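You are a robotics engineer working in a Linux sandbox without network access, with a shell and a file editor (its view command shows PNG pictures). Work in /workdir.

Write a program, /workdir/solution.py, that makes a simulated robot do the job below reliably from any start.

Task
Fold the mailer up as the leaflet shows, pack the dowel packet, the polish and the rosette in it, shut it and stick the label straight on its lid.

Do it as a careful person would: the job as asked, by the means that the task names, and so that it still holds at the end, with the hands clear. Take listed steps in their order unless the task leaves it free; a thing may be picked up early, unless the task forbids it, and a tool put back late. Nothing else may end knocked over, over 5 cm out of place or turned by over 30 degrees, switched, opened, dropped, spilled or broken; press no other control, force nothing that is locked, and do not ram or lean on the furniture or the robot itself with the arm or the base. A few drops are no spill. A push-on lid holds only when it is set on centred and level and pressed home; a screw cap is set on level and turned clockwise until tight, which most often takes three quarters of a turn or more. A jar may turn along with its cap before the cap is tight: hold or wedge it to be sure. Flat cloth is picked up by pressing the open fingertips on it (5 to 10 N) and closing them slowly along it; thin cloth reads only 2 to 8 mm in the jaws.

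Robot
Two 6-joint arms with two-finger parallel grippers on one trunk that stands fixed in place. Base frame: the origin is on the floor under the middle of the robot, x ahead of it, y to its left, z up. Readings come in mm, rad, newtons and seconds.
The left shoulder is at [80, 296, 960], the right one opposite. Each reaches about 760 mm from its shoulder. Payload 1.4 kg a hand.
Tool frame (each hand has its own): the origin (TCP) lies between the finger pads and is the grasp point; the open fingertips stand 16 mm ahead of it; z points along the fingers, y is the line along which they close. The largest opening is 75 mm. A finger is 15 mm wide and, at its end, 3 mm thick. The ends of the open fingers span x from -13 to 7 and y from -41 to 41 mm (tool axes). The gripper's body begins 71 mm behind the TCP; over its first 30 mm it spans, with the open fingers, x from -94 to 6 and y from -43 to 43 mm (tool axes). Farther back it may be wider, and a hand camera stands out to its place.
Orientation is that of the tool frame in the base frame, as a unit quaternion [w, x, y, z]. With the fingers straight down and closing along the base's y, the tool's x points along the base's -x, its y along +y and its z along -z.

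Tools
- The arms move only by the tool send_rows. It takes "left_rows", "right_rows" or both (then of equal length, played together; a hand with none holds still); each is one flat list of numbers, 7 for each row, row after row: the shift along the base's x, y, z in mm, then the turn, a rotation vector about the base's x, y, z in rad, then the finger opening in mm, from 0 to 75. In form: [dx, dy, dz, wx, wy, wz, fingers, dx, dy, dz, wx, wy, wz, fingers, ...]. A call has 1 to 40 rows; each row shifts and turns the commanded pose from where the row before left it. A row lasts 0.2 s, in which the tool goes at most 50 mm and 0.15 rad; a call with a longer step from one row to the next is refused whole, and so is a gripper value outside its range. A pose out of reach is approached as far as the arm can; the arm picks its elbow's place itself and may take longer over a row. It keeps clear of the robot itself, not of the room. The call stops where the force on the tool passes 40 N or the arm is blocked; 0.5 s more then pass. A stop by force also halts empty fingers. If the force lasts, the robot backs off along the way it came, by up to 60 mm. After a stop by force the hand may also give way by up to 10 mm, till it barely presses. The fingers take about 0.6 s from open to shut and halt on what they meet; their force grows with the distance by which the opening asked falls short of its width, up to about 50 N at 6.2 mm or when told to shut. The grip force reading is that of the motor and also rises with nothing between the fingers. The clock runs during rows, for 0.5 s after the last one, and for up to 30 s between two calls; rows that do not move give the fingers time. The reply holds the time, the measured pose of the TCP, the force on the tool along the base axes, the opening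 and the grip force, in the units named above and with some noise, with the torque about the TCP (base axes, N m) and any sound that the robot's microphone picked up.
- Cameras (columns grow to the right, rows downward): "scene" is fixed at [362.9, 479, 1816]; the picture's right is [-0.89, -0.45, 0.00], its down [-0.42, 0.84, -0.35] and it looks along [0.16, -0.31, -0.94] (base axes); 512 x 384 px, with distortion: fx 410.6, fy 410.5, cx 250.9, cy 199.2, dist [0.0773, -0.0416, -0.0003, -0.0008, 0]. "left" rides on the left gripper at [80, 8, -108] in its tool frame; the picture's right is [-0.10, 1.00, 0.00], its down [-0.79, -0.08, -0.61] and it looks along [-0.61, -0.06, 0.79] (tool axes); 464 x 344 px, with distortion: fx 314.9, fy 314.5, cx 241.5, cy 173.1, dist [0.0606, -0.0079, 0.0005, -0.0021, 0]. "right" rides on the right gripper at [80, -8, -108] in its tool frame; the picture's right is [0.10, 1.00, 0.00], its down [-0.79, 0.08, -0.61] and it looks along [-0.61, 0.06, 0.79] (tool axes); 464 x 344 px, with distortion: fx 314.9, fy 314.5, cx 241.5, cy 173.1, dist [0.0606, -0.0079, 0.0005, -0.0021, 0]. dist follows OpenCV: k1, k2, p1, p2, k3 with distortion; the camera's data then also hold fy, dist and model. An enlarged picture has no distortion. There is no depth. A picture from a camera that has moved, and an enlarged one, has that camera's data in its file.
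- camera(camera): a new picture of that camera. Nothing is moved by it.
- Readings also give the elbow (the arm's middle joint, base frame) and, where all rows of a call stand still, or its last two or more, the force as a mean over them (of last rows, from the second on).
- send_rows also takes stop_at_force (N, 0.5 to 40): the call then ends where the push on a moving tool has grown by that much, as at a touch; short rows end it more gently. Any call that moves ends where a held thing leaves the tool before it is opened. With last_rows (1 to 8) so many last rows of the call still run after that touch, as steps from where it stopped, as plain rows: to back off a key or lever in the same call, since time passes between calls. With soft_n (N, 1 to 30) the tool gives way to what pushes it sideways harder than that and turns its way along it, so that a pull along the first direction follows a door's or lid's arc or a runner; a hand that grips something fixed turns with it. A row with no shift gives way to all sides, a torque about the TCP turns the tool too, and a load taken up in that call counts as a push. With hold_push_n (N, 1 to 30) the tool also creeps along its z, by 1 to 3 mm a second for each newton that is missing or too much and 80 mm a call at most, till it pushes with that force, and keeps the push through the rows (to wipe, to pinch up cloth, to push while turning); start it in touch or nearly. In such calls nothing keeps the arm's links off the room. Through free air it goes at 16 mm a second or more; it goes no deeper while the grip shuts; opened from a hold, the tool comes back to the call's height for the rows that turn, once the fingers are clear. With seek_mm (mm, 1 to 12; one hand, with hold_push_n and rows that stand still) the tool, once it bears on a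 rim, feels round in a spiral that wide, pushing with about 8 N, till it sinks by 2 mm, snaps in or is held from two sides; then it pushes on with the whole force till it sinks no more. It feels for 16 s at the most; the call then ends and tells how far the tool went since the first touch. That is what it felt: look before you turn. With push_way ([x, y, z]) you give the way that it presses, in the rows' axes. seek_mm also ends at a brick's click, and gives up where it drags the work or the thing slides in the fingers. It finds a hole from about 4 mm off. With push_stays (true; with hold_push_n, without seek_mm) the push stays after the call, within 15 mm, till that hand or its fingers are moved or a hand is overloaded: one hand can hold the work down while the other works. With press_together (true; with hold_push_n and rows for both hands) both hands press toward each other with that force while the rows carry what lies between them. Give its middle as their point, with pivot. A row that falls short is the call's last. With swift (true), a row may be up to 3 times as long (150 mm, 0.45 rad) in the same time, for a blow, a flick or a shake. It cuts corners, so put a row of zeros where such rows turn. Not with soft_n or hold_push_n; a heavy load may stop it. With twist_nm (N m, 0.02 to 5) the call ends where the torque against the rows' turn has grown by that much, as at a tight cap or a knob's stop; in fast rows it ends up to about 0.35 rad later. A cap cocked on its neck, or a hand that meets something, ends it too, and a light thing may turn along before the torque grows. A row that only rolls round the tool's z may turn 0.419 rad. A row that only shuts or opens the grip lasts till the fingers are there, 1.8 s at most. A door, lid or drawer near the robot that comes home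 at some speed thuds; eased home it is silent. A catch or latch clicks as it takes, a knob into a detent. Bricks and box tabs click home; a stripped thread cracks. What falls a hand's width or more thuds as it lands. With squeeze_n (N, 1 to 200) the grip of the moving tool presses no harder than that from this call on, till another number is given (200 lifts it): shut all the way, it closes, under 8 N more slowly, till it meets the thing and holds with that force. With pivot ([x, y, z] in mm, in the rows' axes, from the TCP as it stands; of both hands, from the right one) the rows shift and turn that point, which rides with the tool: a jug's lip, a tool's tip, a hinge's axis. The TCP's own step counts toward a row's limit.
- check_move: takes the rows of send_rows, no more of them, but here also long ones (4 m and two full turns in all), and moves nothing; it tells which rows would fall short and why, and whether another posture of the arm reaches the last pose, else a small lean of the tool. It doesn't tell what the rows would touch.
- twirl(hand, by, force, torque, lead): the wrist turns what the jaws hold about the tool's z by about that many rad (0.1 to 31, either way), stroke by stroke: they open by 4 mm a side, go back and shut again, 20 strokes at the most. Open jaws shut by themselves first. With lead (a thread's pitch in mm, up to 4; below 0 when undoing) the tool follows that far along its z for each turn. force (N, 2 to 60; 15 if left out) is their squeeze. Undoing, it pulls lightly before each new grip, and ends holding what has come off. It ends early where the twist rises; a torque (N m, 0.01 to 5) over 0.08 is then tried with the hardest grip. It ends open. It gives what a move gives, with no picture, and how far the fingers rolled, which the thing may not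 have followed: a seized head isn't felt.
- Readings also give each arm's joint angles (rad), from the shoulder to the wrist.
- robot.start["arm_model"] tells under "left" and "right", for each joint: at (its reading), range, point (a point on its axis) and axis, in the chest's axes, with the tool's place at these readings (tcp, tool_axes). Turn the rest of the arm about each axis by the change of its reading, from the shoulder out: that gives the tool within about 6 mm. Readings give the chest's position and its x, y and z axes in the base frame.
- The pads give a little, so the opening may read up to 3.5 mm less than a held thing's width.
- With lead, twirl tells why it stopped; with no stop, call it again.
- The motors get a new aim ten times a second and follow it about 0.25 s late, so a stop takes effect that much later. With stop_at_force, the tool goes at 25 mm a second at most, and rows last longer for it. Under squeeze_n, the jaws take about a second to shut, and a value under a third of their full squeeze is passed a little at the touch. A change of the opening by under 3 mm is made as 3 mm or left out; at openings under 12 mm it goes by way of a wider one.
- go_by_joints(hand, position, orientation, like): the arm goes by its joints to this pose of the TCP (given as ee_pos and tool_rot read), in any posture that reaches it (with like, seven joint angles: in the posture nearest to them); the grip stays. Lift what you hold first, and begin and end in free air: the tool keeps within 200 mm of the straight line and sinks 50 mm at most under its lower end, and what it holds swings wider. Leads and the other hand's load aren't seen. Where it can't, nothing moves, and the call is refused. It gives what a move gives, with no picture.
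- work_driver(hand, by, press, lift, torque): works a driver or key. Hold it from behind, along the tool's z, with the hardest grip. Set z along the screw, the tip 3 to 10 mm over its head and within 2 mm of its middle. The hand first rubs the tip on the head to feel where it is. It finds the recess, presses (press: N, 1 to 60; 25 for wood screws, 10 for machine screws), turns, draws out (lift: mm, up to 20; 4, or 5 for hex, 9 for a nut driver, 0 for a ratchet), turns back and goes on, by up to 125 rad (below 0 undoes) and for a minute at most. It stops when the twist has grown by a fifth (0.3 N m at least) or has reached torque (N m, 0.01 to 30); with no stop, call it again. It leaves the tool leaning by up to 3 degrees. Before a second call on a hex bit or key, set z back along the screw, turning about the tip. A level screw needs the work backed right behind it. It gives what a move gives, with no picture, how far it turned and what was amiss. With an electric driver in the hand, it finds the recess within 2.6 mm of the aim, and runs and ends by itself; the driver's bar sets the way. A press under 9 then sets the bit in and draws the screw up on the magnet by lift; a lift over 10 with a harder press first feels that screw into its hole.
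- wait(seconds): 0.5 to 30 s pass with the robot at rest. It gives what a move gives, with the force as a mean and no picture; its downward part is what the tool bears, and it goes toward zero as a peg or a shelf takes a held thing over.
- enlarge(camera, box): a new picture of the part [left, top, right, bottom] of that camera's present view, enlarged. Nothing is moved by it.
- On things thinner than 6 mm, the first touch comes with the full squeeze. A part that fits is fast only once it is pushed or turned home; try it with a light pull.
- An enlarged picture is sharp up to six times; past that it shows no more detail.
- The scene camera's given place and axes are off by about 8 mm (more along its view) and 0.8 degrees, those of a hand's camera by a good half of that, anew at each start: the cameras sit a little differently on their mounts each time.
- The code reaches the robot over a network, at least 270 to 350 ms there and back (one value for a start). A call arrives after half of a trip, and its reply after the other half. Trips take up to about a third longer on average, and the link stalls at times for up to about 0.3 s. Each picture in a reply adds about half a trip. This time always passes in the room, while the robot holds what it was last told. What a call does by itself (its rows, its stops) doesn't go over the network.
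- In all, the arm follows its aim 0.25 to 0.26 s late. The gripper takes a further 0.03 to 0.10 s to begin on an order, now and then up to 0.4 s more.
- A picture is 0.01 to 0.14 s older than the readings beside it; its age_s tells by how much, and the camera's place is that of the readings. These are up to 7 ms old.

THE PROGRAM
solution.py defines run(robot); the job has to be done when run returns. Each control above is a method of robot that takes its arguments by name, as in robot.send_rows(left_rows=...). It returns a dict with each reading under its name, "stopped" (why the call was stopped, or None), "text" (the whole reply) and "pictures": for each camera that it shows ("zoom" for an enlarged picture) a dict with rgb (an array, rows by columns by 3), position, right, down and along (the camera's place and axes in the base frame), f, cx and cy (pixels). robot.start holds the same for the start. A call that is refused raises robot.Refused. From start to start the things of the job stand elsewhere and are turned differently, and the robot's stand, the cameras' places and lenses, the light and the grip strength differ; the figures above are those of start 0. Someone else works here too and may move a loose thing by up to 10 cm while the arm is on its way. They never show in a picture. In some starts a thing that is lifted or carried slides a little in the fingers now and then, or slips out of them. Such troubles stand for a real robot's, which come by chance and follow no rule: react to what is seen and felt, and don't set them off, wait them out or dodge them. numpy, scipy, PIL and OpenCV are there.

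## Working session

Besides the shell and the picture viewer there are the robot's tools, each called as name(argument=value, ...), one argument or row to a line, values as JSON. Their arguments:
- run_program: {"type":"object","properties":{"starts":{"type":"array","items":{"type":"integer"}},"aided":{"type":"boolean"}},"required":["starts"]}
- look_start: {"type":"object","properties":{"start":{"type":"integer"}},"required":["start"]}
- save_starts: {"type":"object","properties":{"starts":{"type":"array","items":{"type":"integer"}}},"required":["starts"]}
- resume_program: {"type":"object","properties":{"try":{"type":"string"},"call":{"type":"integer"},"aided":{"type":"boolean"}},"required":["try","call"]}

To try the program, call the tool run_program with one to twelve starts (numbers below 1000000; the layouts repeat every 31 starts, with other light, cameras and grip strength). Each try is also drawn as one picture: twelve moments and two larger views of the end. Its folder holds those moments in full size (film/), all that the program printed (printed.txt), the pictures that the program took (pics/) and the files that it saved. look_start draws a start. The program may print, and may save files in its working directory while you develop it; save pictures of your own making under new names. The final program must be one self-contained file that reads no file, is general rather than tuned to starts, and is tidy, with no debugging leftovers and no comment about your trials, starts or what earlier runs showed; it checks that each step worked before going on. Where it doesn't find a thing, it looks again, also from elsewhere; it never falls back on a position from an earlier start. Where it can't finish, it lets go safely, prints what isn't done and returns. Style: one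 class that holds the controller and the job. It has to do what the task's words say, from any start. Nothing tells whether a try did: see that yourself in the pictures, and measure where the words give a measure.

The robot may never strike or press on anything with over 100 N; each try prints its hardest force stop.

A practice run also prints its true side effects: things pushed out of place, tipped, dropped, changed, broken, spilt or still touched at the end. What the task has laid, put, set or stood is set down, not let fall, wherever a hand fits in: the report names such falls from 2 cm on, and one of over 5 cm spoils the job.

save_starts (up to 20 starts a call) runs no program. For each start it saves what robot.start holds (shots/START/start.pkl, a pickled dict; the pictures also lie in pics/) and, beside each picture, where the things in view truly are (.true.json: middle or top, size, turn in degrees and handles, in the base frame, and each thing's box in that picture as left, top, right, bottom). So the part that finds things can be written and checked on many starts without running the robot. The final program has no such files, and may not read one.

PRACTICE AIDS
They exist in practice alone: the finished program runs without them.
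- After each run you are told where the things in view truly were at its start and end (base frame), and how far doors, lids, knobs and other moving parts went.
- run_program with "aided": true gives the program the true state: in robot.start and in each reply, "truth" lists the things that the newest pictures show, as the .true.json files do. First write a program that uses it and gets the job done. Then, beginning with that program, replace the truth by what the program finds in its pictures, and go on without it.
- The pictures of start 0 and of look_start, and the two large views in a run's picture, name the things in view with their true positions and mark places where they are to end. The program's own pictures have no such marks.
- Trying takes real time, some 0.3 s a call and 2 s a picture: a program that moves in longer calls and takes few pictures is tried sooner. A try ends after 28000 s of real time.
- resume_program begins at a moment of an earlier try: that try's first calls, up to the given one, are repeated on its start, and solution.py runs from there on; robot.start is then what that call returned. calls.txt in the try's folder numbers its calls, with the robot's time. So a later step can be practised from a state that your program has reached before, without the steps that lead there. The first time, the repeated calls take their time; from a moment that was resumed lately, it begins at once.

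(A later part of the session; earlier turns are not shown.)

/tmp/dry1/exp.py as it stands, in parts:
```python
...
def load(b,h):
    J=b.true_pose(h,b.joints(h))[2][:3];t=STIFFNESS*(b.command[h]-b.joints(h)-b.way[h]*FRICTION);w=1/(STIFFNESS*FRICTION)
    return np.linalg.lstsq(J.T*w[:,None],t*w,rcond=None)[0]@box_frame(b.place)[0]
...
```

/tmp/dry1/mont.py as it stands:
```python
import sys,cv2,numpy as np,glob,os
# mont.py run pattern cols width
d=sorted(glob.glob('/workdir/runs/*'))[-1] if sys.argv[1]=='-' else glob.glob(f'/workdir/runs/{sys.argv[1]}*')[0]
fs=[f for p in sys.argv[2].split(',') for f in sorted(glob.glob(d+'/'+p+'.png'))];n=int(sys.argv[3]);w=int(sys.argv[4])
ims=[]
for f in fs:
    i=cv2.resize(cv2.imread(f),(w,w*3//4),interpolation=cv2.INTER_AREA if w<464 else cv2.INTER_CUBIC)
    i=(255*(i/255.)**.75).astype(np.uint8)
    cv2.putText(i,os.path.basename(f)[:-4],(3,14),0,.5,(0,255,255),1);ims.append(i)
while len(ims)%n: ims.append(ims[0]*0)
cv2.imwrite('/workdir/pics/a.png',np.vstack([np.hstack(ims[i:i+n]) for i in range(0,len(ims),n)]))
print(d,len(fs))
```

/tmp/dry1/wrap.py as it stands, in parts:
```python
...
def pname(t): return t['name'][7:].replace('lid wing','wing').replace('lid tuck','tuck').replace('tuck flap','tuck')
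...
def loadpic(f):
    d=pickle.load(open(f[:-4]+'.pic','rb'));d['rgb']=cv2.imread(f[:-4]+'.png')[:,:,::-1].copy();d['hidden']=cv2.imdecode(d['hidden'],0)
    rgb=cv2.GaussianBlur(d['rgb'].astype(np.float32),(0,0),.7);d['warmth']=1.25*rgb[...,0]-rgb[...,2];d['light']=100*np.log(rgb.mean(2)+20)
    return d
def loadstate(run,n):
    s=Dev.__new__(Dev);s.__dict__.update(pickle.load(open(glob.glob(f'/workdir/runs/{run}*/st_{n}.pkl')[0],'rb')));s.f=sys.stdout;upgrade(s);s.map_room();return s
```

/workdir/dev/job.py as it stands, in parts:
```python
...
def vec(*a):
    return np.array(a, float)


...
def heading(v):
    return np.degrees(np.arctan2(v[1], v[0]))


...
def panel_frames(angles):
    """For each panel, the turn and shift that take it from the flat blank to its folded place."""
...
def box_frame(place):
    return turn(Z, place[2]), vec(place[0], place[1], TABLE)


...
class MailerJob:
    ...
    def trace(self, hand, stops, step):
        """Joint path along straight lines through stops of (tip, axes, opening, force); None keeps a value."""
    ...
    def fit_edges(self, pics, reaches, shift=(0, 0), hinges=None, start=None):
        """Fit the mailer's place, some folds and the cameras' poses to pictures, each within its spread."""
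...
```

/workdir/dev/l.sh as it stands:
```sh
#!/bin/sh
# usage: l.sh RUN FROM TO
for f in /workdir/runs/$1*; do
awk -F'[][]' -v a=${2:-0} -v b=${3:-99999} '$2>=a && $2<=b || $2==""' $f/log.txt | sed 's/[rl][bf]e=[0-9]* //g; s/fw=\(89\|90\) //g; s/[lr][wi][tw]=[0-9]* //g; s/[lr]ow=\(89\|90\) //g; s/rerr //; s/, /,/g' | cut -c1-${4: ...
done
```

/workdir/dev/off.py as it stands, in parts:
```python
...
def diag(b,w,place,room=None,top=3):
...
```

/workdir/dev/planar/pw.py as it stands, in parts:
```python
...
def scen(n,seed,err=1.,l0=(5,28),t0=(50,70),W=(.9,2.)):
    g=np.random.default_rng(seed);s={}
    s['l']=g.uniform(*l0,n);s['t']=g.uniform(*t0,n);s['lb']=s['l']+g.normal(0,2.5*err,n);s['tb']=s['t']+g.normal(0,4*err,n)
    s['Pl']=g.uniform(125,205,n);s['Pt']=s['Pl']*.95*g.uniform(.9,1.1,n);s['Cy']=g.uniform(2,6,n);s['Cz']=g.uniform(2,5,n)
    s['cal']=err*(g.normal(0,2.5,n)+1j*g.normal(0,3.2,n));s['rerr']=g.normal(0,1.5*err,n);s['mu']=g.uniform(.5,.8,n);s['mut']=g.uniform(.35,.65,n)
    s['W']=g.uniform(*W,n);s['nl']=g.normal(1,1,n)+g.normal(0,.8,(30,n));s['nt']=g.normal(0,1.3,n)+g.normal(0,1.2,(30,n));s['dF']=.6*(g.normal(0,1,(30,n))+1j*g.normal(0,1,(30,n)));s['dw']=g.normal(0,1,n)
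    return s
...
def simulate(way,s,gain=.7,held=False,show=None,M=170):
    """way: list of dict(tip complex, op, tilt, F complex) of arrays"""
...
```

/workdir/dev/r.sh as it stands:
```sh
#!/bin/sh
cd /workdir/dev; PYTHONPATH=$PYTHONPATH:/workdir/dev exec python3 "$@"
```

```bash
cd /workdir/dev/planar; ls -lt | head -20; cat pw.py; cat opt4.py
```

```text
total 84
-rw-r--r-- 1 agent agent 2020 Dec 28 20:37 ev5.py
-rw-r--r-- 1 agent agent 3479 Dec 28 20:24 o2.txt
-rw-r--r-- 1 agent agent 3482 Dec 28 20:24 o1.txt
-rw-r--r-- 1 agent agent  416 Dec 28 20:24 x4_2.npy
-rw-r--r-- 1 agent agent  416 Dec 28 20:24 x4_1.npy
-rw-r--r-- 1 agent agent 3208 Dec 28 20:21 opt4.py
-rw-r--r-- 1 agent agent 5549 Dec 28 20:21 pw.py
-rw-r--r-- 1 agent agent 2649 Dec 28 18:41 a.txt
-rw-r--r-- 1 agent agent 2651 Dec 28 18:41 h.txt
-rw-r--r-- 1 agent agent  576 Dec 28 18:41 x3_r.npy
-rw-r--r-- 1 agent agent  576 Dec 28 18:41 x3_b.npy
-rw-r--r-- 1 agent agent 1816 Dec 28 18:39 opt3.py
-rw-r--r-- 1 agent agent  576 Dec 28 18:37 x2_1.npy
-rw-r--r-- 1 agent agent  576 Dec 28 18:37 x2_2.npy
-rw-r--r-- 1 agent agent 1779 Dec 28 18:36 opt2.py
-rw-r--r-- 1 agent agent  576 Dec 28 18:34 x_a.npy
-rw-r--r-- 1 agent agent  576 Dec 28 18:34 x_h.npy
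-rw-r--r-- 1 agent agent 2390 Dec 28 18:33 opt.py
-rw-r--r-- 1 agent agent 4605 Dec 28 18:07 ps.py
"""planar model of the tuck-in op; vectors are y+iz"""
import numpy as np,time
R=np.radians;D=np.degrees;f4=np.float32;c8=np.complex64
L,T=99.4,47.7;H0=51.6+54.5j
def E(a): return np.exp(1j*R(a))
def scen(n,seed,err=1.,l0=(5,28),t0=(50,70),W=(.9,2.)):
    g=np.random.default_rng(seed);s={}
    s['l']=g.uniform(*l0,n);s['t']=g.uniform(*t0,n);s['lb']=s['l']+g.normal(0,2.5*err,n);s['tb']=s['t']+g.normal(0,4*err,n)
    s['Pl']=g.uniform(125,205,n);s['Pt']=s['Pl']*.95*g.uniform(.9,1.1,n);s['Cy']=g.uniform(2,6,n);s['Cz']=g.uniform(2,5,n)
    s['cal']=err*(g.normal(0,2.5,n)+1j*g.normal(0,3.2,n));s['rerr']=g.normal(0,1.5*err,n);s['mu']=g.uniform(.5,.8,n);s['mut']=g.uniform(.35,.65,n)
    s['W']=g.uniform(*W,n);s['nl']=g.normal(1,1,n)+g.normal(0,.8,(30,n));s['nt']=g.normal(0,1.3,n)+g.normal(0,1.2,(30,n));s['dF']=.6*(g.normal(0,1,(30,n))+1j*g.normal(0,1,(30,n)));s['dw']=g.normal(0,1,n)
    return s
def tile(s,k): return {a:np.tile(v,k) for a,v in s.items()}
def mom(a,mx,r0,P):
    rest=np.maximum(f4(.655)*(mx-f4(R(15.3))),r0);span=rest*f4(.527)+f4(R(15.3))
    return P*np.clip((a-rest)/span,-1,1)
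def simulate(way,s,gain=.7,held=False,show=None,M=170):
    """way: list of dict(tip complex, op, tilt, F complex) of arrays"""
    n=len(s['l']);F_=lambda v:np.asarray(v,f4)+np.zeros(n,f4);C_=lambda v:np.asarray(v,c8)+np.zeros(n,c8)
    lr,tr=F_(R(s['l'])),F_(R(s['t']));lm,tm=lr.copy(),tr.copy()
    Pl,Pt,Cy,Cz,mu,mut,W=(F_(s[k]) for k in('Pl','Pt','Cy','Cz','mu','mut','W'));cal=C_(s['cal'])
    # q: hinge y,z, box angle, lid angle, tuck direction, hand y,z
    p=C_(way[0]['tip']+cal);q=np.array([F_(51.6),F_(54.5),F_(0),lr,lr+tr,p.real,p.imag]);v=np.zeros_like(q)
    k=f4(4);mob=np.array([.02,.02,.03/65**2,.03/85**2,.04/40**2,.04,.04],f4)[:,None]
    cmd=p.copy();tilt=F_(R(way[0]['tilt']));op=F_(way[0]['op']+s['dw']);extra=np.zeros(n,c8);sl=np.zeros((4,n),f4);last=None
    margin=np.full(n,np.nan,f4);tip=np.zeros(n,f4);rerr=F_(R(s['rerr']));ex=lambda a:np.cos(a)+1j*np.sin(a);r1e=np.zeros(n,f4)
    cr=lambda a,b:a.real*b.imag-a.imag*b.real
    mem={}
    for j,w in enumerate(way[1:]):
        if callable(w): w=w(mem,D(l)+s['nl'][j],D(t)+s['nt'][j])
        F=w['F']+extra+s['dF'][j];new=C_(w['tip']+cal+Cy*F.real+1j*Cz*F.imag)
        c0,ti0,op0,ti1,op1=cmd,tilt,op,F_(R(w['tilt'])),F_(w['op']+s['dw'])
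        for i in range(M):
            if i<=.6*M+1:
                u=f4(min(1,i/(.6*M)));cmd=c0+(new-c0)*u;tilt=ti0+(ti1-ti0)*u;op=op0+(op1-op0)*u;cl=ex(tilt+rerr)
            H=q[0]+1j*q[1];eb,nl,nt=ex(q[2]),ex(q[3]),ex(q[4]);A=H+f4(L)*1j*nl;p=q[5]+1j*q[6];h=op/2*cl
            a=(p-h-A)*nt.conj();b=(p+h-A)*nl.conj()
            n1=k*np.maximum(1.5-a.real,0)*((a.imag>0)&(a.imag<T)&(a.real>-3));n2=k*np.maximum(1.5-b.real,0)*((b.imag<0)&(b.real>-3))
            f0,f1=H+eb*c8(-104.7-54.5j),H+eb*c8(1.5-54.5j)
            m0,m1=k*np.maximum(-f0.imag,0),k*np.maximum(-f1.imag,0)
            cur=np.array([a.imag,b.imag,f0.real,f1.real])
            if last is not None:
                lim=np.array([mu*n1,mu*n2,mut*m0,mut*m1]);sl=np.clip(sl+k*(cur-last),-lim,lim)
            last=cur
            F1=nt*(-n1+1j*sl[0]);F2=nl*(-n2+1j*sl[1]);G0=-sl[2]+1j*m0;G1=-sl[3]+1j*m1
            c=(A-p)*cl.conj();n3=k*np.maximum(np.abs(c.real)-op/2+1.5,0)*((c.imag>0)&(np.abs(c.real)<op/2+3));F3=-np.sign(c.real)*n3*cl
            l,t=q[3]-q[2],q[4]-q[3];lm,tm=np.maximum(lm,l),np.maximum(tm,t);Ml,Mt=mom(l,lm,lr,Pl),mom(t,tm,tr,Pt)
            Ft=F1+F2+F3;G=Ft+G0+G1-1j*W
            Q=np.array([G.real,G.imag,cr(f0-H,G0)+cr(f1-H,G1)+48*W+Ml,cr(A-H,F1+F3)+cr(p+h-H,F2)-Ml+Mt,cr(p-h-A,F1)-Mt,
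                        (cmd.real-q[5])/Cy-Ft.real,(cmd.imag-q[6])/Cz-Ft.imag])
            if held: Q[:3]=0
            v=f4(.8)*v+mob*Q;q=q+v
            if j>=4:
                e=(A+f4(T)*1j*nt-H)*eb.conj();hit=np.isnan(margin)&(e.imag<0);margin[hit]=(e.real+100.2)[hit]
        lag=w['tip']+cal-p;e=extra+gain*(lag.real/(Cy+.3)+1j*lag.imag/(Cz+.3));extra=e*np.minimum(1,3/np.abs(e))
        tip=np.maximum(tip,np.abs(D(q[2])))
        if show is not None:
            P=lambda x:'/'.join(f'{v:.0f}' for v in np.percentile(x,[5,50,95]));P1=lambda x:f'{np.median(x):.1f}'
            print(j+1,'op',P(op),'l',P(D(l)),'t',P(D(t)),'yb',P(q[0]-51.6),'tip',P(D(q[2])),'r1',P(a.imag),'r2',P(-b.imag),'n',P1(n1),P1(n2),'F',P1(Ft.real),P1(Ft.imag),'ff',P1(np.real(w['F'])),P1(np.imag(w['F'])),'lag',P(lag.real),P(lag.imag))
    return dict(t=D(t),margin=margin,tm=D(tm),yb=q[0]-51.6,tip=tip,l=D(l),r1=a.imag)
def summary(o):
    ok=(o['margin']>.5)&(o['l']>64)
    return f"in {ok.mean():.2f} never {np.isnan(o['margin']).mean():.2f} out {(o['margin']<=.5).mean():.2f} tmax {np.percentile(o['tm'],[5,50,90,97]).round()} >128 {(o['tm']>128).mean():.2f} tipped {(o['tip']>6).mean():.2f} yb {np.percentile(o['yb'],[5,95]).round()}"
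def mark(l,t,r,tilt,slack=0,F=0):
    A=H0+L*1j*E(l);pad=A+E(l+t)*(1.5+1j*r);cl=E(tilt)
    op=np.minimum((((A-pad)*E(-l)).real+1.5)/(cl*E(-l)).real+slack,73)
    return dict(tip=pad+op/2*cl,op=op,tilt=tilt,F=F)
if __name__=='__main__':
    s=scen(300,0);l0,t0=s['lb'],s['tb']
    m=[mark(l0,t0,24,-5,8),mark(l0+8,t0+4,26,-5,3,-1.5j),mark(36,82,32,0,0,-.5-2.3j),mark(43,100,34,5,0,-2.3j),mark(50,112,35,10,0,-2.3j),mark(57,115,35,15,0,-2.3j),mark(63,115,35,20,0,-2.3j),mark(70,113,33,25,0,-2.3j)]
    m.insert(0,{**m[0],'tip':m[0]['tip']+15j})
    t=time.time();o=simulate(m,s,show=1);print(summary(o),time.time()-t)
    o=simulate(m,s,M=500);print(summary(o))
    o=simulate(m,s,held=True);print('held',summary(o))
from opt import *
# l (offset from its base), t, r, tilt, slack, push
X0=np.array([(0,0,35,-12,8,0),(-6,12,38,-14,5,1.4),(2,-5,37,-9,1,1.8),(-4,86,34,-5,-1,2),(3,98,33,-3,0,2.1),(0,0,0,0,0,2.2)],float)
def way(x,s,lims):
    x=x.reshape(6,6,-1);m=[];lim=lims[np.arange(len(s['l']))%len(lims)].T
    seat=np.maximum(40,s['lb']+10)
    for i,(l,t,r,tilt,slack,F) in enumerate(x[:5]):
        if i<3: l,t=l*(i>0)+s['lb']+(seat-s['lb'])*(0,.4,.85)[i],t*(i>0)+s['tb']
        else: l=l+seat
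        tilt=tilt+(seat-40)*.8*(i>2)
        m.append(mark(l,t,r,np.clip(tilt,*lim),slack,-1j*F*(i>0)))
    l5,w5,tilt5=l,m[-1],tilt
    pad=(w5['tip']+w5['op']/2*E(w5['tilt'])-H0)*E(-l5)
    def held(share,prev):
        goal=l5+(70-l5)*share;last=l5+(70-l5)*prev
        def f(mem,l,t):
            mem['low']=mem.get('low',0)+.8*np.clip(last-l,-8,8)
            sq=np.where(t<106,np.clip((110-t)/2.2,3,6),0);mem['sq']=mem.get('sq',0)+sq
            tilt=np.clip(tilt5+goal-l5+x[5,3]+mem['sq']*.5,*lim);op=w5['op']-mem['sq']
            return dict(tip=H0+pad*E(goal+mem['low'])-op/2*E(tilt),op=op,tilt=tilt,F=x[5,4]*.2-1j*x[5,5])
        return f
    sh=(0,0,.33,.33,.6,.6,1,1)
    return [{**m[0],'tip':m[0]['tip']+18j}]+m+[held(b,a) for a,b in zip(sh,sh[1:])]
def cost(o):
    mg=np.nan_to_num(o['margin'],nan=-12)
    return np.clip((2-mg)/3,0,1)+np.clip((3-mg)/60,0,1)+np.clip((o['tm']-115)/10,0,2)+np.clip((o['tip']-3)/10,0,1)+np.abs(o['yb'])/150+np.clip((66-o['l'])/6,0,1)+np.clip((o['r1']-39)/12,0,1)+np.clip((22-o['r1'])/12,0,1)
def summary(o):
    ok=(o['margin']>.5)&(o['l']>64)
    return f"in {ok.mean():.2f} never {np.isnan(o['margin']).mean():.2f} out {(o['margin']<=.5).mean():.2f} tmax {np.percentile(o['tm'],[5,50,90,97]).round()} >118 {(o['tm']>118).mean():.2f} tipped {(o['tip']>6).mean():.2f} yb {np.percentile(o['yb'],[5,95]).round()} r1 {np.percentile(o['r1'],[5,50,95]).round()}"
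def sc(n,seed,**k): return scen(n,seed,**{'l0':(4,28),'t0':(46,64),**k})
def report(x,LIMS):
    np.set_printoptions(suppress=True,linewidth=150);print(x.reshape(6,6).round(1))
    s=sc(600,999);o=simulate(way(x[:,None],s,LIMS),s,show=1);print(summary(o))
    for lim in np.array([(-20,35),(-10,30),(-3,30),(0,25),(-10,15)]): print(lim,summary(simulate(way(x[:,None],s,lim[None]),s,M=300)))
    for k in (dict(l0=(4,12)),dict(l0=(34,44),t0=(56,68)),dict(err=1.6),dict(W=(.7,.9)),dict(t0=(40,50)),dict(t0=(58,70))):
        s=sc(600,5,**k);print(k,summary(simulate(way(x[:,None],s,LIMS),s,M=300)))
if __name__=='__main__':
    LIMS=np.array([(-12,30),(-7,30),(-3,30)],float)
    if len(sys.argv)<2: report(X0.ravel(),LIMS);exit()
    n=90;sig=np.tile([2.5,4,2.5,4,2.5,.35],6)
    def f(X,it):
        s=sc(n,it);r=sc(n,it,l0=(34,46),t0=(56,68))
        for k in s: s[k][...,:n//6]=r[k][...,:n//6]
        s=tile(s,len(X));o=simulate(way(np.repeat(X,n,0).T,s,LIMS),s);x=X.reshape(-1,6,6)
        reg=(((np.diff(x[:,:5,2:],2,axis=1)/sig[2:6])**2).mean((1,2))*.008+(((X-X0.ravel())/sig)**2).mean(1)*.004+(np.maximum(x[:,:,2]-39,0)**2).sum(1)*.01)
        return cost(o).reshape(len(X),n).mean(1)+reg
    x=cma(f,X0.ravel(),sig*.8,int(sys.argv[2]),seed=int(sys.argv[1]));np.save(f'x4_{sys.argv[1]}.npy',x);report(x,LIMS)
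```

```bash
cd /workdir/dev; ./l.sh 085 1136 1180 170 | grep -v '^ \|^Trace' | head -60; cat /workdir/runs/085*/printed.txt | tail -5; grep -h -o '"name": "[a-z ]*"[^}]*mass[^}]*' /workdir/shots/20/pics/*.true.json | head
```

```text
[1138] refine left [-3.7,0.2,4.0] 61.6 64
[1142] [37,51] plan [0. 0. 0.] extra [0. 0. 0.] l tipM [-0.7,-22.9,137.1] err [-0.7,-2.8,1.2] 0.5 F [-0.2,0.3,1.6] g 41.9
[1143]  bw=90 rw=93 lw=88 l=36 t=53 | in ([430.0,101.0,743.0],-100.0)
[1144] [38,65] plan [-0.  -0.  -0.9] extra [ 0.   0.3 -0.4] l tipM [-1.7,-20.5,122.7] err [-1.7,-2.3,-2.5] 0.7 F [-0.7,-0.8,1.6] g 49.9
[1145]  bw=90 rw=93 lw=88 l=43 t=57 | in ([438.0,101.0,743.0],-100.0)
[1146] [43,54] plan [-0.  -0.  -1.6] extra [0.2 0.4 0.2] l tipM [0.2,-23.4,118.6] err [0.2,2.9,-5.4] 0.2 F [0.4,2.7,0.2] g 47.1
[1147]  bw=90 rw=93 lw=88 l=45 t=58 | in ([440.0,100.0,743.0],-100.0)
[1148] [40,83] plan [-0.  -0.  -1.8] extra [0.3 0.  1.7] l tipM [0.2,-17.6,112.6] err [0.2,-2.3,1.1] 0.5 F [-0.6,-2.0,1.5] g 53.9
[1149]  bw=90 rw=93 lw=88 l=47 t=59 | in ([447.0,99.0,743.0],-100.0)
[1150] [50,108] plan [-0. -0. -2.] extra [0.3 0.3 1.3] l tipM [1.6,-9.6,88.9] err [1.6,-2.3,3.4] 0.8 F [0.5,-0.8,1.9] g 62.0
[1151]  bw=90 rw=93 lw=88 l=61 t=59 | in ([453.0,97.0,743.0],-100.0)
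[1152] [50,108] plan [-0. -0. -2.] extra [-0.   0.6  0.4] l tipM [1.2,-9.5,86.7] err [1.2,-2.1,1.2] 0.7 F [0.2,-1.1,2.3] g 62.0
[1153]  bw=90 rw=93 lw=88 l=62 t=59 | in ([453.0,97.0,743.0],-100.0)
[1154] wedged [2.3,0.8,0.0] 43.6 105.1 90.5 pad 47.3 26.7 107
[1155] [50,108] plan [-0. -0. -2.] extra [-0.2  0.9 -0. ] l tipM [0.2,-7.9,83.2] err [0.3,1.3,1.0] 0.5 F [-0.3,0.5,2.5] g 58.9
[1156]  bw=90 rw=93 lw=88 l=66 t=59 | in ([453.0,97.0,743.0],-100.0)
[1157] wedged [4.1,1.3,0.0] 45.7 108.2 92.0 pad 46.0 20.8 105
[1158] [54,108] plan [-0.  -0.  -2.2] extra [-0.2  0.8 -0.2] l tipM [0.1,-9.6,76.0] err [0.1,3.9,-1.0] 0.7 F [0.3,1.6,1.6] g 58.9
[1159]  bw=91 rw=93 lw=88 l=72 t=58 | in ([453.0,97.0,743.0],-100.0)
[1160] [54,108] plan [-0.  -0.  -2.2] extra [-0.1  0.4  0.2] l tipM [-1.8,-9.0,74.6] err [-1.8,4.5,-2.4] 0.7 F [0.3,-0.9,4.0] g 58.9
[1161]  bw=91 rw=93 lw=88 l=73 t=58 | in ([453.0,97.0,743.0],-100.0)
[1162] wedged [6.2,1.9,0.2] 47.5 109.4 95.2 pad 52.7 16.5 98
[1163] [70,108] plan [-0.  -0.  -2.2] extra [ 0.2 -0.2  1. ] l tipM [-1.7,-26.2,56.9] err [-1.7,-3.9,1.1] 0.9 F [0.6,1.8,2.7] g 58.9
[1164]  bw=91 rw=93 lw=88 l=84 t=57 | in ([438.0,103.0,743.0],-98.0)
[1165] [70,108] plan [-0.  -0.  -2.2] extra [0.3 0.5 0.2] l tipM [-0.2,-26.2,56.1] err [-0.2,-4.0,0.3] 0.7 F [0.6,-1.8,6.4] g 58.9
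[1166]  bw=91 rw=93 lw=88 l=84 t=57 | in ([438.0,103.0,743.0],-97.0)
[1167] wedged [7.0,1.4,2.0] 85.2 56.1 87.7 pad 21.7 47.2 168
[1170] MARK done t 3290.1
[1173] match 1 77.8 213.6 ['tuck']
[1175] match 2 78.6 415.9 []
[1175] seen [441.0,97.1,-97.4] bw=94 l=46 t=60 lw=16 rw=92 | true bw=91 rw=93 lw=88 l=50 t=56 (([445.0,99.0,743.0],-97.0),([441.0,100.0,741.0],-97.0)) 7.0
[1175] MARK put the tuck in t 3300.1
[1175] fold fold the left wing None
[1177] FAILURE the mailer offers no hold by which to slide it ['shut_once','fold_once','relocate','routes']
[1178] match 1 69.8 174.7 []
[1178] seen [445.8,96.9,-97.4] bw=99 l=42 t=60 lw=111 rw=92 | true  (([445.0,99.0,743.0],-97.0),([441.0,100.0,741.0],-97.0)) 1.8
[1178] fold put the tuck in 17.2
[1178] Traceback (most recent call last):
TimeoutError: tries put the tuck in
```

```bash
cd /workdir/dev/planar; cat opt.py | head -40; python3 - <<'E'
s=open('pw.py').read()
s=s.replace("        tip=np.maximum(tip,np.abs(D(q[2])))\n","        tip=np.maximum(tip,np.abs(D(q[2])));trace.append((D(l),D(t),q[0]-51.6,D(q[2]),a.imag,-b.imag))\n").replace("    mem={}\n","    mem={};trace=[]\n").replace("return dict(t=D(t),","return dict(trace=np.array(trace),t=D(t),")
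open('pw.py','w').write(s)
E
cat > fit5.py <<'E'
from pw import *
# y,z,op,tilt,l,t,yb
A=[(25.5,173.2,34.7,-3,6,49,0),(8.8,155.2,40.9,-3,15,63,0),(-22.6,140.8,34.7,-3,26,66,-8),(-22.1,118.2,46.8,-3,32,88,-8),(-18.2,98.8,55.2,-3,37,106,-8),(-12.6,85.1,51.5,7,46,116,-8),(-12.7,83.8,54.6,7,46,113,-8),(-16.1,77.3,55.2,15,52,112,-8),(-17.8,69.2,55.2,22,59,112,-8),(-17.9,61.9,55.8,27,66,109,-8)]
B=[(25.4,172.5,32.5,0,6,50,0),(5.2,153.2,40.9,0,17,64,0),(-18.4,139.9,40.6,0,27,69,0),(-14.4,123.1,49.6,0,34,81,0),(-15.8,120.7,49.6,0,35,82,0),(-18.5,97.7,53,0,45,93,3),(-11.1,94.7,53,0,47,93,12),(2.5,94.5,49,0,47,100,26),(3.6,93.5,46.8,0,48,98,26),(-9.3,85.7,46.8,0,56,95,19),(-14,81.7,46.5,0,60,88,18.5),(-15.4,86.7,41.9,0,61,77,20),(-16.6,85.6,41.9,0,61,77,20),(0.2,92.3,36,0,60,70,39),(-12.6,72.3,36,16,73,58,39)]
g=np.random.default_rng(0)
names=['Pl','ratio','mu','mut','W','cy','cz','rerr','dw']
lo=np.array([100,.7,.25,.2,.3,-6,-5,-4,-1]);hi=np.array([220,1.6,1.,.8,.8,6,5,4,3])
def run(X,seq):
    n=len(X);s=scen(n,0);s.update(l=np.full(n,6.),t=np.full(n,49.),Pl=X[:,0],Pt=X[:,0]*X[:,1],mu=X[:,2],mut=X[:,3],W=X[:,4],cal=X[:,5]+1j*X[:,6],rerr=X[:,7],dw=X[:,8],Cy=np.full(n,.5),Cz=np.full(n,.5),dF=np.zeros((30,n)))
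    m=[dict(tip=y+1j*z,op=op,tilt=ti,F=0) for y,z,op,ti,*_ in seq];m=[{**m[0],'tip':m[0]['tip']+18j}]+m
    return simulate(m,s,gain=0,M=300)['trace']
def err(tr,seq):
    d=(tr[:,:3]-np.array(seq)[:,4:,None])/np.array([2,4,4])[:,None]
    return np.log1p(d**2).mean((0,1))
mean,cov=(lo+hi)/2,np.diag(((hi-lo)/3)**2)
for it in range(10):
    X=np.clip(g.multivariate_normal(mean,cov,1200),lo,hi);e=err(run(X,A),A)+err(run(X,B),B);k=np.argsort(e)[:100]
    mean,cov=X[k].mean(0),np.cov(X[k].T)*1.3;print(it,e[k[0]].round(2),e[k].mean().round(2),dict(zip(names,mean.round(2).tolist())),np.sqrt(np.diag(cov)).round(2),flush=True)
np.set_printoptions(suppress=True)
for seq in A,B: print(np.c_[np.array(seq)[:,4:],run(X[k[:1]],seq)[:,:,0].round()])
E
time python3 fit5.py
```

```text
from pw import *
import sys
def cma(f,x0,sig,gens,lam=40,seed=0,show=None):
    g=np.random.default_rng(seed);n=len(x0);mu=lam//2;w=np.log(mu+.5)-np.log(np.arange(1,mu+1));w/=w.sum();me=1/(w@w)
    cc=(4+me/n)/(n+4+2*me/n);cs=(me+2)/(n+me+5);c1=2/((n+1.3)**2+me);cm=min(1-c1,2*(me-2+1/me)/((n+2)**2+me));ds=1+cs
    m=np.zeros(n);C=np.eye(n);pc=ps=np.zeros(n);st=1.;chi=np.sqrt(n)*(1-1/(4*n))
    for it in range(gens):
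        ev,B=np.linalg.eigh(C);d=np.sqrt(ev);z=g.normal(size=(lam,n));y=(z*d)@B.T
        fit=f(x0+sig*(m+st*y),it);k=np.argsort(fit)[:mu];yw=w@y[k];m=m+st*yw
        ps=(1-cs)*ps+np.sqrt(cs*(2-cs)*me)*(B@(w@z[k]));pc=(1-cc)*pc+np.sqrt(cc*(2-cc)*me)*yw
        C=(1-c1-cm)*C+c1*np.outer(pc,pc)+cm*(y[k].T*w)@y[k];st*=np.exp(cs/ds*(np.linalg.norm(ps)/chi-1))
        if it%20==0: print(it,round(np.median(fit),3),round(st,2),flush=True)
    return x0+sig*m
def cost(o):
    mg=np.nan_to_num(o['margin'],nan=-12)
    return np.clip((3-mg)/5,0,1)+np.clip((3-mg)/60,0,1)+1.5*np.clip((o['tm']-122)/12,0,2)+np.clip((o['tip']-3)/10,0,1)+np.abs(o['yb'])/150+np.clip((66-o['l'])/6,0,1)+np.clip((o['l']-78)/15,0,1)
# l,t,r,tilt,slack,Fy,Fz
X0=np.array([(0,0,28,-5,4,0,0),(8,4,30,-5,0,0,-1.5),(38,82,34,0,-3,0,-2.3),(45,100,36,5,-6,0,-2.5),(51,112,36,10,-8,0,-2.5),(57,115,36,15,-8,0,-2.5),(63,115,36,20,-8,0,-2.5),(70,113,34,25,-8,0,-2.5)],float)
def way(x,s,lim):
    x=x.reshape(8,7,-1);m=[]
    for i,(l,t,r,tilt,slack,Fy,Fz) in enumerate(x):
        if i<2: l,t=l+s['lb'],t+s['tb']
        m.append(mark(l,t,r,np.clip(tilt,*lim),slack,(Fy+1j*Fz)*(i>0)))
    return [{**m[0],'tip':m[0]['tip']+18j}]+m
if __name__=='__main__':
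    lim=eval(sys.argv[1]);held=int(sys.argv[2]);n=80
    sig=np.tile([2.5,4,3,5,3,.4,.4],8)
    def f(X,it):
        s=tile(scen(n,it),len(X));o=simulate(way(np.repeat(X,n,0).T,s,lim),s,held=held);x=X.reshape(-1,8,7)
        reg=(((np.diff(x[:,2:],2,axis=1)/sig[:7])**2).mean((1,2))*.01+(((X-X0.ravel())/sig)**2).mean(1)*.004+(np.maximum(x[:,:,2]-40,0)**2).sum(1)*.01)
        return cost(o).reshape(len(X),n).mean(1)+reg
    x=cma(f,X0.ravel(),sig,int(sys.argv[3]))
    np.set_printoptions(suppress=True,linewidth=150);print(x.reshape(8,7).round(1));np.save(f'x_{sys.argv[4]}.npy',x)
    s=scen(600,999);o=simulate(way(x[:,None],s,lim),s,held=held,show=1);print(summary(o))
    print('slow',summary(simulate(way(x[:,None],s,lim),s,held=held,M=500)))
0 3.05 3.56 {'Pl': 156.03, 'ratio': 0.91, 'mu': 0.63, 'mut': 0.54, 'W': 0.56, 'cy': 2.06, 'cz': 1.37, 'rerr': -0.05, 'dw': 1.1} [40.86  0.2   0.24  0.18  0.18  3.07  3.04  2.95  1.36]
1 2.37 3.27 {'Pl': 137.16, 'ratio': 0.86, 'mu': 0.52, 'mut': 0.53, 'W': 0.53, 'cy': 2.74, 'cz': 0.41, 'rerr': -0.96, 'dw': 1.13} [39.66  0.17  0.26  0.19  0.18  2.78  2.75  2.9   1.36]
2 2.22 3.02 {'Pl': 124.73, 'ratio': 0.85, 'mu': 0.38, 'mut': 0.61, 'W': 0.48, 'cy': 2.36, 'cz': -0.66, 'rerr': -1.28, 'dw': 1.24} [31.52  0.16  0.22  0.17  0.17  3.06  2.63  2.58  1.33]
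3 2.1 2.84 {'Pl': 113.86, 'ratio': 0.82, 'mu': 0.31, 'mut': 0.64, 'W': 0.46, 'cy': 1.68, 'cz': -1.67, 'rerr': -2.03, 'dw': 1.27} [22.79  0.13  0.13  0.12  0.15  2.55  2.32  2.35  1.37]
4 1.96 2.54 {'Pl': 109.02, 'ratio': 0.76, 'mu': 0.27, 'mut': 0.59, 'W': 0.43, 'cy': 0.82, 'cz': -1.63, 'rerr': -3.04, 'dw': 1.18} [13.37  0.07  0.05  0.08  0.15  1.87  1.65  1.39  1.33]
5 1.88 2.19 {'Pl': 109.94, 'ratio': 0.74, 'mu': 0.27, 'mut': 0.57, 'W': 0.43, 'cy': 0.25, 'cz': -0.53, 'rerr': -3.05, 'dw': 0.89} [11.    0.05  0.03  0.06  0.14  1.35  1.02  1.04  1.18]
6 1.89 2.01 {'Pl': 109.88, 'ratio': 0.73, 'mu': 0.28, 'mut': 0.55, 'W': 0.4, 'cy': -0.01, 'cz': -0.11, 'rerr': -3.22, 'dw': 0.94} [8.94 0.04 0.03 0.05 0.12 1.06 0.66 0.92 1.09]
7 1.84 1.93 {'Pl': 111.43, 'ratio': 0.72, 'mu': 0.27, 'mut': 0.55, 'W': 0.38, 'cy': -0.09, 'cz': 0.06, 'rerr': -3.26, 'dw': 1.56} [9.08 0.02 0.02 0.03 0.1  0.81 0.53 0.72 0.82]
8 1.81 1.88 {'Pl': 110.96, 'ratio': 0.72, 'mu': 0.27, 'mut': 0.55, 'W': 0.37, 'cy': -0.16, 'cz': 0.15, 'rerr': -3.33, 'dw': 1.62} [8.42 0.02 0.02 0.02 0.08 0.78 0.46 0.7  0.7 ]
9 1.79 1.85 {'Pl': 110.86, 'ratio': 0.72, 'mu': 0.27, 'mut': 0.55, 'W': 0.35, 'cy': -0.33, 'cz': 0.21, 'rerr': -3.31, 'dw': 1.66} [8.21 0.02 0.02 0.02 0.06 0.74 0.42 0.63 0.62]
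[[  6.  49.   0.   7.  51.  -0.   0.  40. -18.]
 [ 15.  63.   0.  15.  65.  -0.   0.  40.  -2.]
 [ 26.  66.  -8.  31.  55.  -7.   1.  35.   2.]
 [ 32.  88.  -8.  37.  74.  -6.   0.  36.  23.]
 [ 37. 106.  -8.  43.  89.  -5.  -0.  36.  42.]
 [ 46. 116.  -8.  46. 112.  -5.  -0.  41.  51.]
 [ 46. 113.  -8.  46. 111.  -5.  -0.  43.  53.]
 [ 52. 112.  -8.  51. 111.  -5.  -0.  46.  53.]
 [ 59. 112.  -8.  58. 112.  -5.  -0.  46.  53.]
 [ 66. 109.  -8.  64. 113.  -5.  -0.  46.  54.]]
[[  6.   50.    0.    7.   51.   -0.    0.   38.  -18. ]
 [ 17.   64.    0.   17.   65.   -0.    0.   39.   -2. ]
 [ 27.   69.    0.   30.   59.   -1.    0.   41.    2. ]
 [ 34.   81.    0.   32.   77.   -1.    0.   41.   20. ]
 [ 35.   82.    0.   33.   77.   -1.    0.   41.   21. ]
 [ 45.   93.    3.   46.   84.   -0.   -0.   34.   38. ]
 [ 47.   93.   12.   46.   94.    2.   -0.   35.   44. ]
 [ 47.  100.   26.   43.  107.   10.   -0.   35.   46. ]
 [ 48.   98.   26.   42.  110.   10.   -0.   35.   47. ]
 [ 56.   95.   19.   57.   92.   10.   -0.   23.   43. ]
 [ 60.   88.   18.5  63.   80.   10.   -0.   18.   41. ]
 [ 61.   77.   20.   61.   78.   10.   -0.   18.   35. ]
 [ 61.   77.   20.   62.   75.    9.    0.   17.   35. ]
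 [ 60.   70.   39.   57.   84.   23.   -0.   17.   31. ]
 [ 73.   58.   39.   72.   72.   23.    0.   19.   26. ]]/workdir/dev/planar/pw.py:55: RuntimeWarning: divide by zero encountered in divide
  lag=w['tip']+cal-p;e=extra+gain*(lag.real/(Cy+.3)+1j*lag.imag/(Cz+.3));extra=e*np.minimum(1,3/np.abs(e))

real	0m17.535s
user	0m17.558s
sys	0m0.043s
```

```bash
cd /workdir/dev; sed -n 1,250p src/30_vision.py | grep -n "def \|\"\"\"" | head -50; sed -n '/def fit_edges/,/def sight/p' src/30_vision.py; ls /workdir/runs/084*/ | grep 'l.png' | tr '\n' ' '; ls /workdir/runs/085*/ | grep 'l.png' | tr '\n' ' '
```

```text
4:    def camera_pose(self, hand, q, fix=None):
10:    def scene_pose(self, fix=None):
14:    def look(self, hand=None, box=None):
15:        """A picture of a hand's camera or the scene's, with its calibrated pose and the parts that the robot hides."""
28:    def zoom(self, point, width):
29:        """An enlarged scene picture that spans about this many mm round a point."""
36:    def robot_mask(self, pic):
56:    def outline(self, pic, eye, R, frames):
57:        """The card's edges in view: panels, points, pixels, ways along and out in the picture, and their kinds."""
82:    def evidence(pic, edges, reach):
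83:        """How clearly the picture shows each edge at offsets across its expected place; 1 is just enough."""
96:    def fit_edges(self, pics, reaches, shift=(0, 0), hinges=None, start=None):
97:        """Fit the mailer's place, some folds and the cameras' poses to pictures, each within its spread."""
105:        def state():
148:    def sight(self, pic):
149:        """Add a picture of the flat blank to the calibration's data."""
159:    def find_apexes(self, hand, pics):
160:        """The two fingertips' pixels, from pictures in which card lies behind them."""
177:    def calibrate(self):
178:        """Fit both arms' errors, the cameras' mounts and the blank's place to all sightings."""
183:        def split(y):
187:        def misfit(y):
205:    def views(self, hand, target, spread, distances, count=4000):
206:        """Random postures whose camera looks at about a point: joint angles, camera places and axes."""
217:    def in_view(self, hand, points, eyes, Rs):
218:        """Which points fall into the part of the picture that is free of the fingers, for each of the views."""
224:    def survey(self, hand, count=10):
225:        """Photograph the flat blank from varied postures of this hand, and calibrate."""
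    def fit_edges(self, pics, reaches, shift=(0, 0), hinges=None, start=None):
        """Fit the mailer's place, some folds and the cameras' poses to pictures, each within its spread."""
        hinges, start = hinges or {}, start or dict(place=self.place, angles=self.angles)
        n = 3 + len(hinges)
        spread = np.r_[shift[0], shift[0], shift[1], list(hinges.values()),
                       np.repeat([pic["doubt"] for pic in pics], 3)] + 1e-6
        x = np.zeros(len(spread))
        x[n:n + len(start.get("mounts", ()))] = start.get("mounts", ())

        def state():
            M, origin = box_frame(start["place"] + x[:3])
            folds = {name: start["angles"][name] + a for name, a in zip(hinges, x[3:])}
            return start["place"] + x[:3], {**start["angles"], **folds}, [
                ((pic["at"] + pic["R"] @ own[:3] - origin) @ M, M.T @ pic["R"] @ exp(own[3:]))
                for pic, own in zip(pics, x[n:].reshape(-1, 6))]

        for reach in reaches:
            (place, angles, cameras), rows = state(), []
            frames = panel_frames(angles)
            for i, (pic, (eye, R)) in enumerate(zip(pics, cameras)):
                edges = self.outline(pic, eye, R, frames)
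                offsets, clear = self.evidence(pic, edges, reach)
                j = np.argmax(np.minimum(clear, 3 + clear / 4) * np.exp(-0.5 * (offsets / reach) ** 2), 1)
                j = j.clip(1, len(offsets) - 2)
                a, b, c = (clear[np.arange(len(j)), j + step] for step in (-1, 0, 1))
                offset = offsets[j] + 0.5 * np.clip(0.5 * (a - c) / np.minimum(a - 2 * b + c, -1e-3), -1, 1)
                P, d = edges["point"], (edges["point"] - eye) @ R
                moves = [*(box_frame(place)[0][:2] @ R), np.radians(cross(Z, P)) @ R]
                for name in hinges:
                    axes, t = frames[name]
                    swing = cross(axes @ PANELS[name]["axis"], P - axes @ PANELS[name]["hinge"] - t)
                    moves.append(np.radians(swing) @ R * RIDES[name][edges["panel"], None])
                moves += [-axis for axis in (X, Y, Z)] + [-cross(axis, d) for axis in (X, Y, Z)]
                J = np.zeros((len(P), len(x)))
                J[:, np.r_[:n, n + 6 * i:n + 6 * i + 6]] = np.stack(
                    [dot(pixel(d + 1e-5 * move, pic) - edges["uv"], edges["out"]) / 1e-5 for move in moves], 1)
                weight = (b > 1) * np.where(edges["kind"] == SHADE, 0.08, 0.25)
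                rows.append((J, offset, weight, np.maximum(1.2, 0.8 * pic["f"] / d[:, 2]), edges["panel"], b))
            J, offset, weight, leeway, panel, clear = (np.concatenate(part) for part in zip(*rows))
            change = np.zeros(len(x))
            for _ in range(6):
                w = weight / (1 + ((offset - J @ change) / max(0.5, reach / 5)) ** 2) / max(0.5, reach / 3) ** 2
                H = J.T @ (J * w[:, None])
                change = np.linalg.solve(H + np.diag(spread ** -2), J.T @ (w * offset) - x * spread ** -2)
            x += change
        place, angles, cameras = state()
        return dict(place=place, angles=angles, cameras=cameras, mounts=x[n:], H=H, panel=panel,
                    spread=dict(zip(hinges, np.sqrt(np.diag(np.linalg.inv(H + np.diag(spread ** -2))))[3:])),
                    hit=np.clip(clear - 0.5, 0, 1) * (np.abs(offset - J @ change) < leeway))

    # ---------------------------------------------------------------- calibration

    def sight(self, pic):
p1090l.png p1093l.png p1096l.png p1099l.png p1102l.png p1105l.png p1108l.png p1111l.png p1114l.png p1117l.png p1120l.png p1123l.png p1126l.png p1129l.png p1132l.png p1135l.png p1138l.png p1141l.png p1144l.png p1160l.png p1090l.png p1106l.png p1111l.png p1116l.png p1121l.png p1126l.png p1129l.png p1135l.png p1138l.png p1154l.png p1157l.png p1162l.png p1167l.png p1175l.png 
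```

```bash
cd /workdir/dev; cat > /tmp/d1.py <<'E'
from wrap import *
import off
b=loadstate('083',1087)
def go(run,ns):
    y0=None
    for n in ns:
        pic=loadpic(glob.glob(f'/workdir/runs/{run}*/p{n}l.png')[0])
        T=None
        for k in (n+1,n-1,n):
            f=glob.glob(f'/workdir/runs/{run}*/p{k}s.pic')
            if f: T=pickle.load(open(f[0],'rb'))['truth'];break
        if T is None: T=pic['truth']
        A={pname(t):t['now'] for t in T.values() if t.get('now') is not None}
        ang={**b.angles,**{k:float(A[k]) for k in('lid','tuck','back wall','left wing','right wing') if k in A}}
        t=T['mailer inside'];c=vec(*(t.get('top') or t['centre']))
        place=b.place+np.r_[c[:2]-(407,106),0]
        M,o=box_frame(place);tip,axes,w,q=pic['poses']['left']
        best=None
        for dy,dz in product((-8,0,8),(-5,5)):
            f=b.fit_edges([{**pic,'doubt':(5,.012)}],(20,14,9,6,3,2),(0,0),{'lid':.5,'tuck':1},dict(place=place,angles=ang,mounts=np.r_[(M@vec(0,dy,dz))@pic['R'],0,0,0]))
            if best is None or f['hit'].sum()>best['hit'].sum(): best=f
        eye,R=best['cameras'][0];tr=eye+R@((tip-pic['at'])@pic['R']);rd=(tip-o)@M
        cl=R@(axes[:,1]@pic['R']);cl*=np.sign(cl[1]);fr=panel_frames(best['angles'])
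        pf=(tr-cl*w/2-fr['tuck'][1])@fr['tuck'][0];pb=(tr+cl*w/2-fr['lid'][1])@fr['lid'][0]
        print(n,'l,t',A['lid']+A['back wall']-90,A['tuck'],'yb %.0f'%((place-b.place)[:2]@M[:2,1]),'read',rd[1:].round(1),'d',(tr-rd).round(1),'tilt %.1f'%heading(cl[1:]),'w',w,'a %.1f gap %.1f  b %.1f gap %.1f'%(pf[1]-204,-pf[2],204-pb[1],-pb[2]),'hits %d/%d'%(best['hit'].sum(),len(best['hit'])))
go('084',range(1093,1130,3));go('085',(1106,1111,1116,1121,1126,1129))
E
./r.sh /tmp/d1.py; python3 mont.py 084 'p1093l,p1096l,p1099l,p1102l,p1105l,p1108l' 3 464
```

```text
1093 l,t 6.900000000000006 49.7 yb 0 read [ 25.5 173.2] d [1.3 4.3 2.4] tilt -3.3 w 34.7 a 35.6 gap 3.3  b -20.4 gap 8.5 hits 81/107
1096 l,t 15.599999999999994 63.9 yb 0 read [  8.8 155.2] d [-0.7  2.8  0.1] tilt -3.8 w 40.9 a 34.1 gap -1.3  b -1.6 gap 6.5 hits 21/24
/workdir/runs/084_start20 6Traceback (most recent call last):
  File "/tmp/d1.py", line 26, in <module>
    go('084',range(1093,1130,3));go('085',(1106,1111,1116,1121,1126,1129))
    ~~^^^^^^^^^^^^^^^^^^^^^^^^^^
  File "/tmp/d1.py", line 15, in go
    t=T['mailer inside'];c=vec(*(t.get('top') or t['centre']))
      ~^^^^^^^^^^^^^^^^^
KeyError: 'mailer inside'
```

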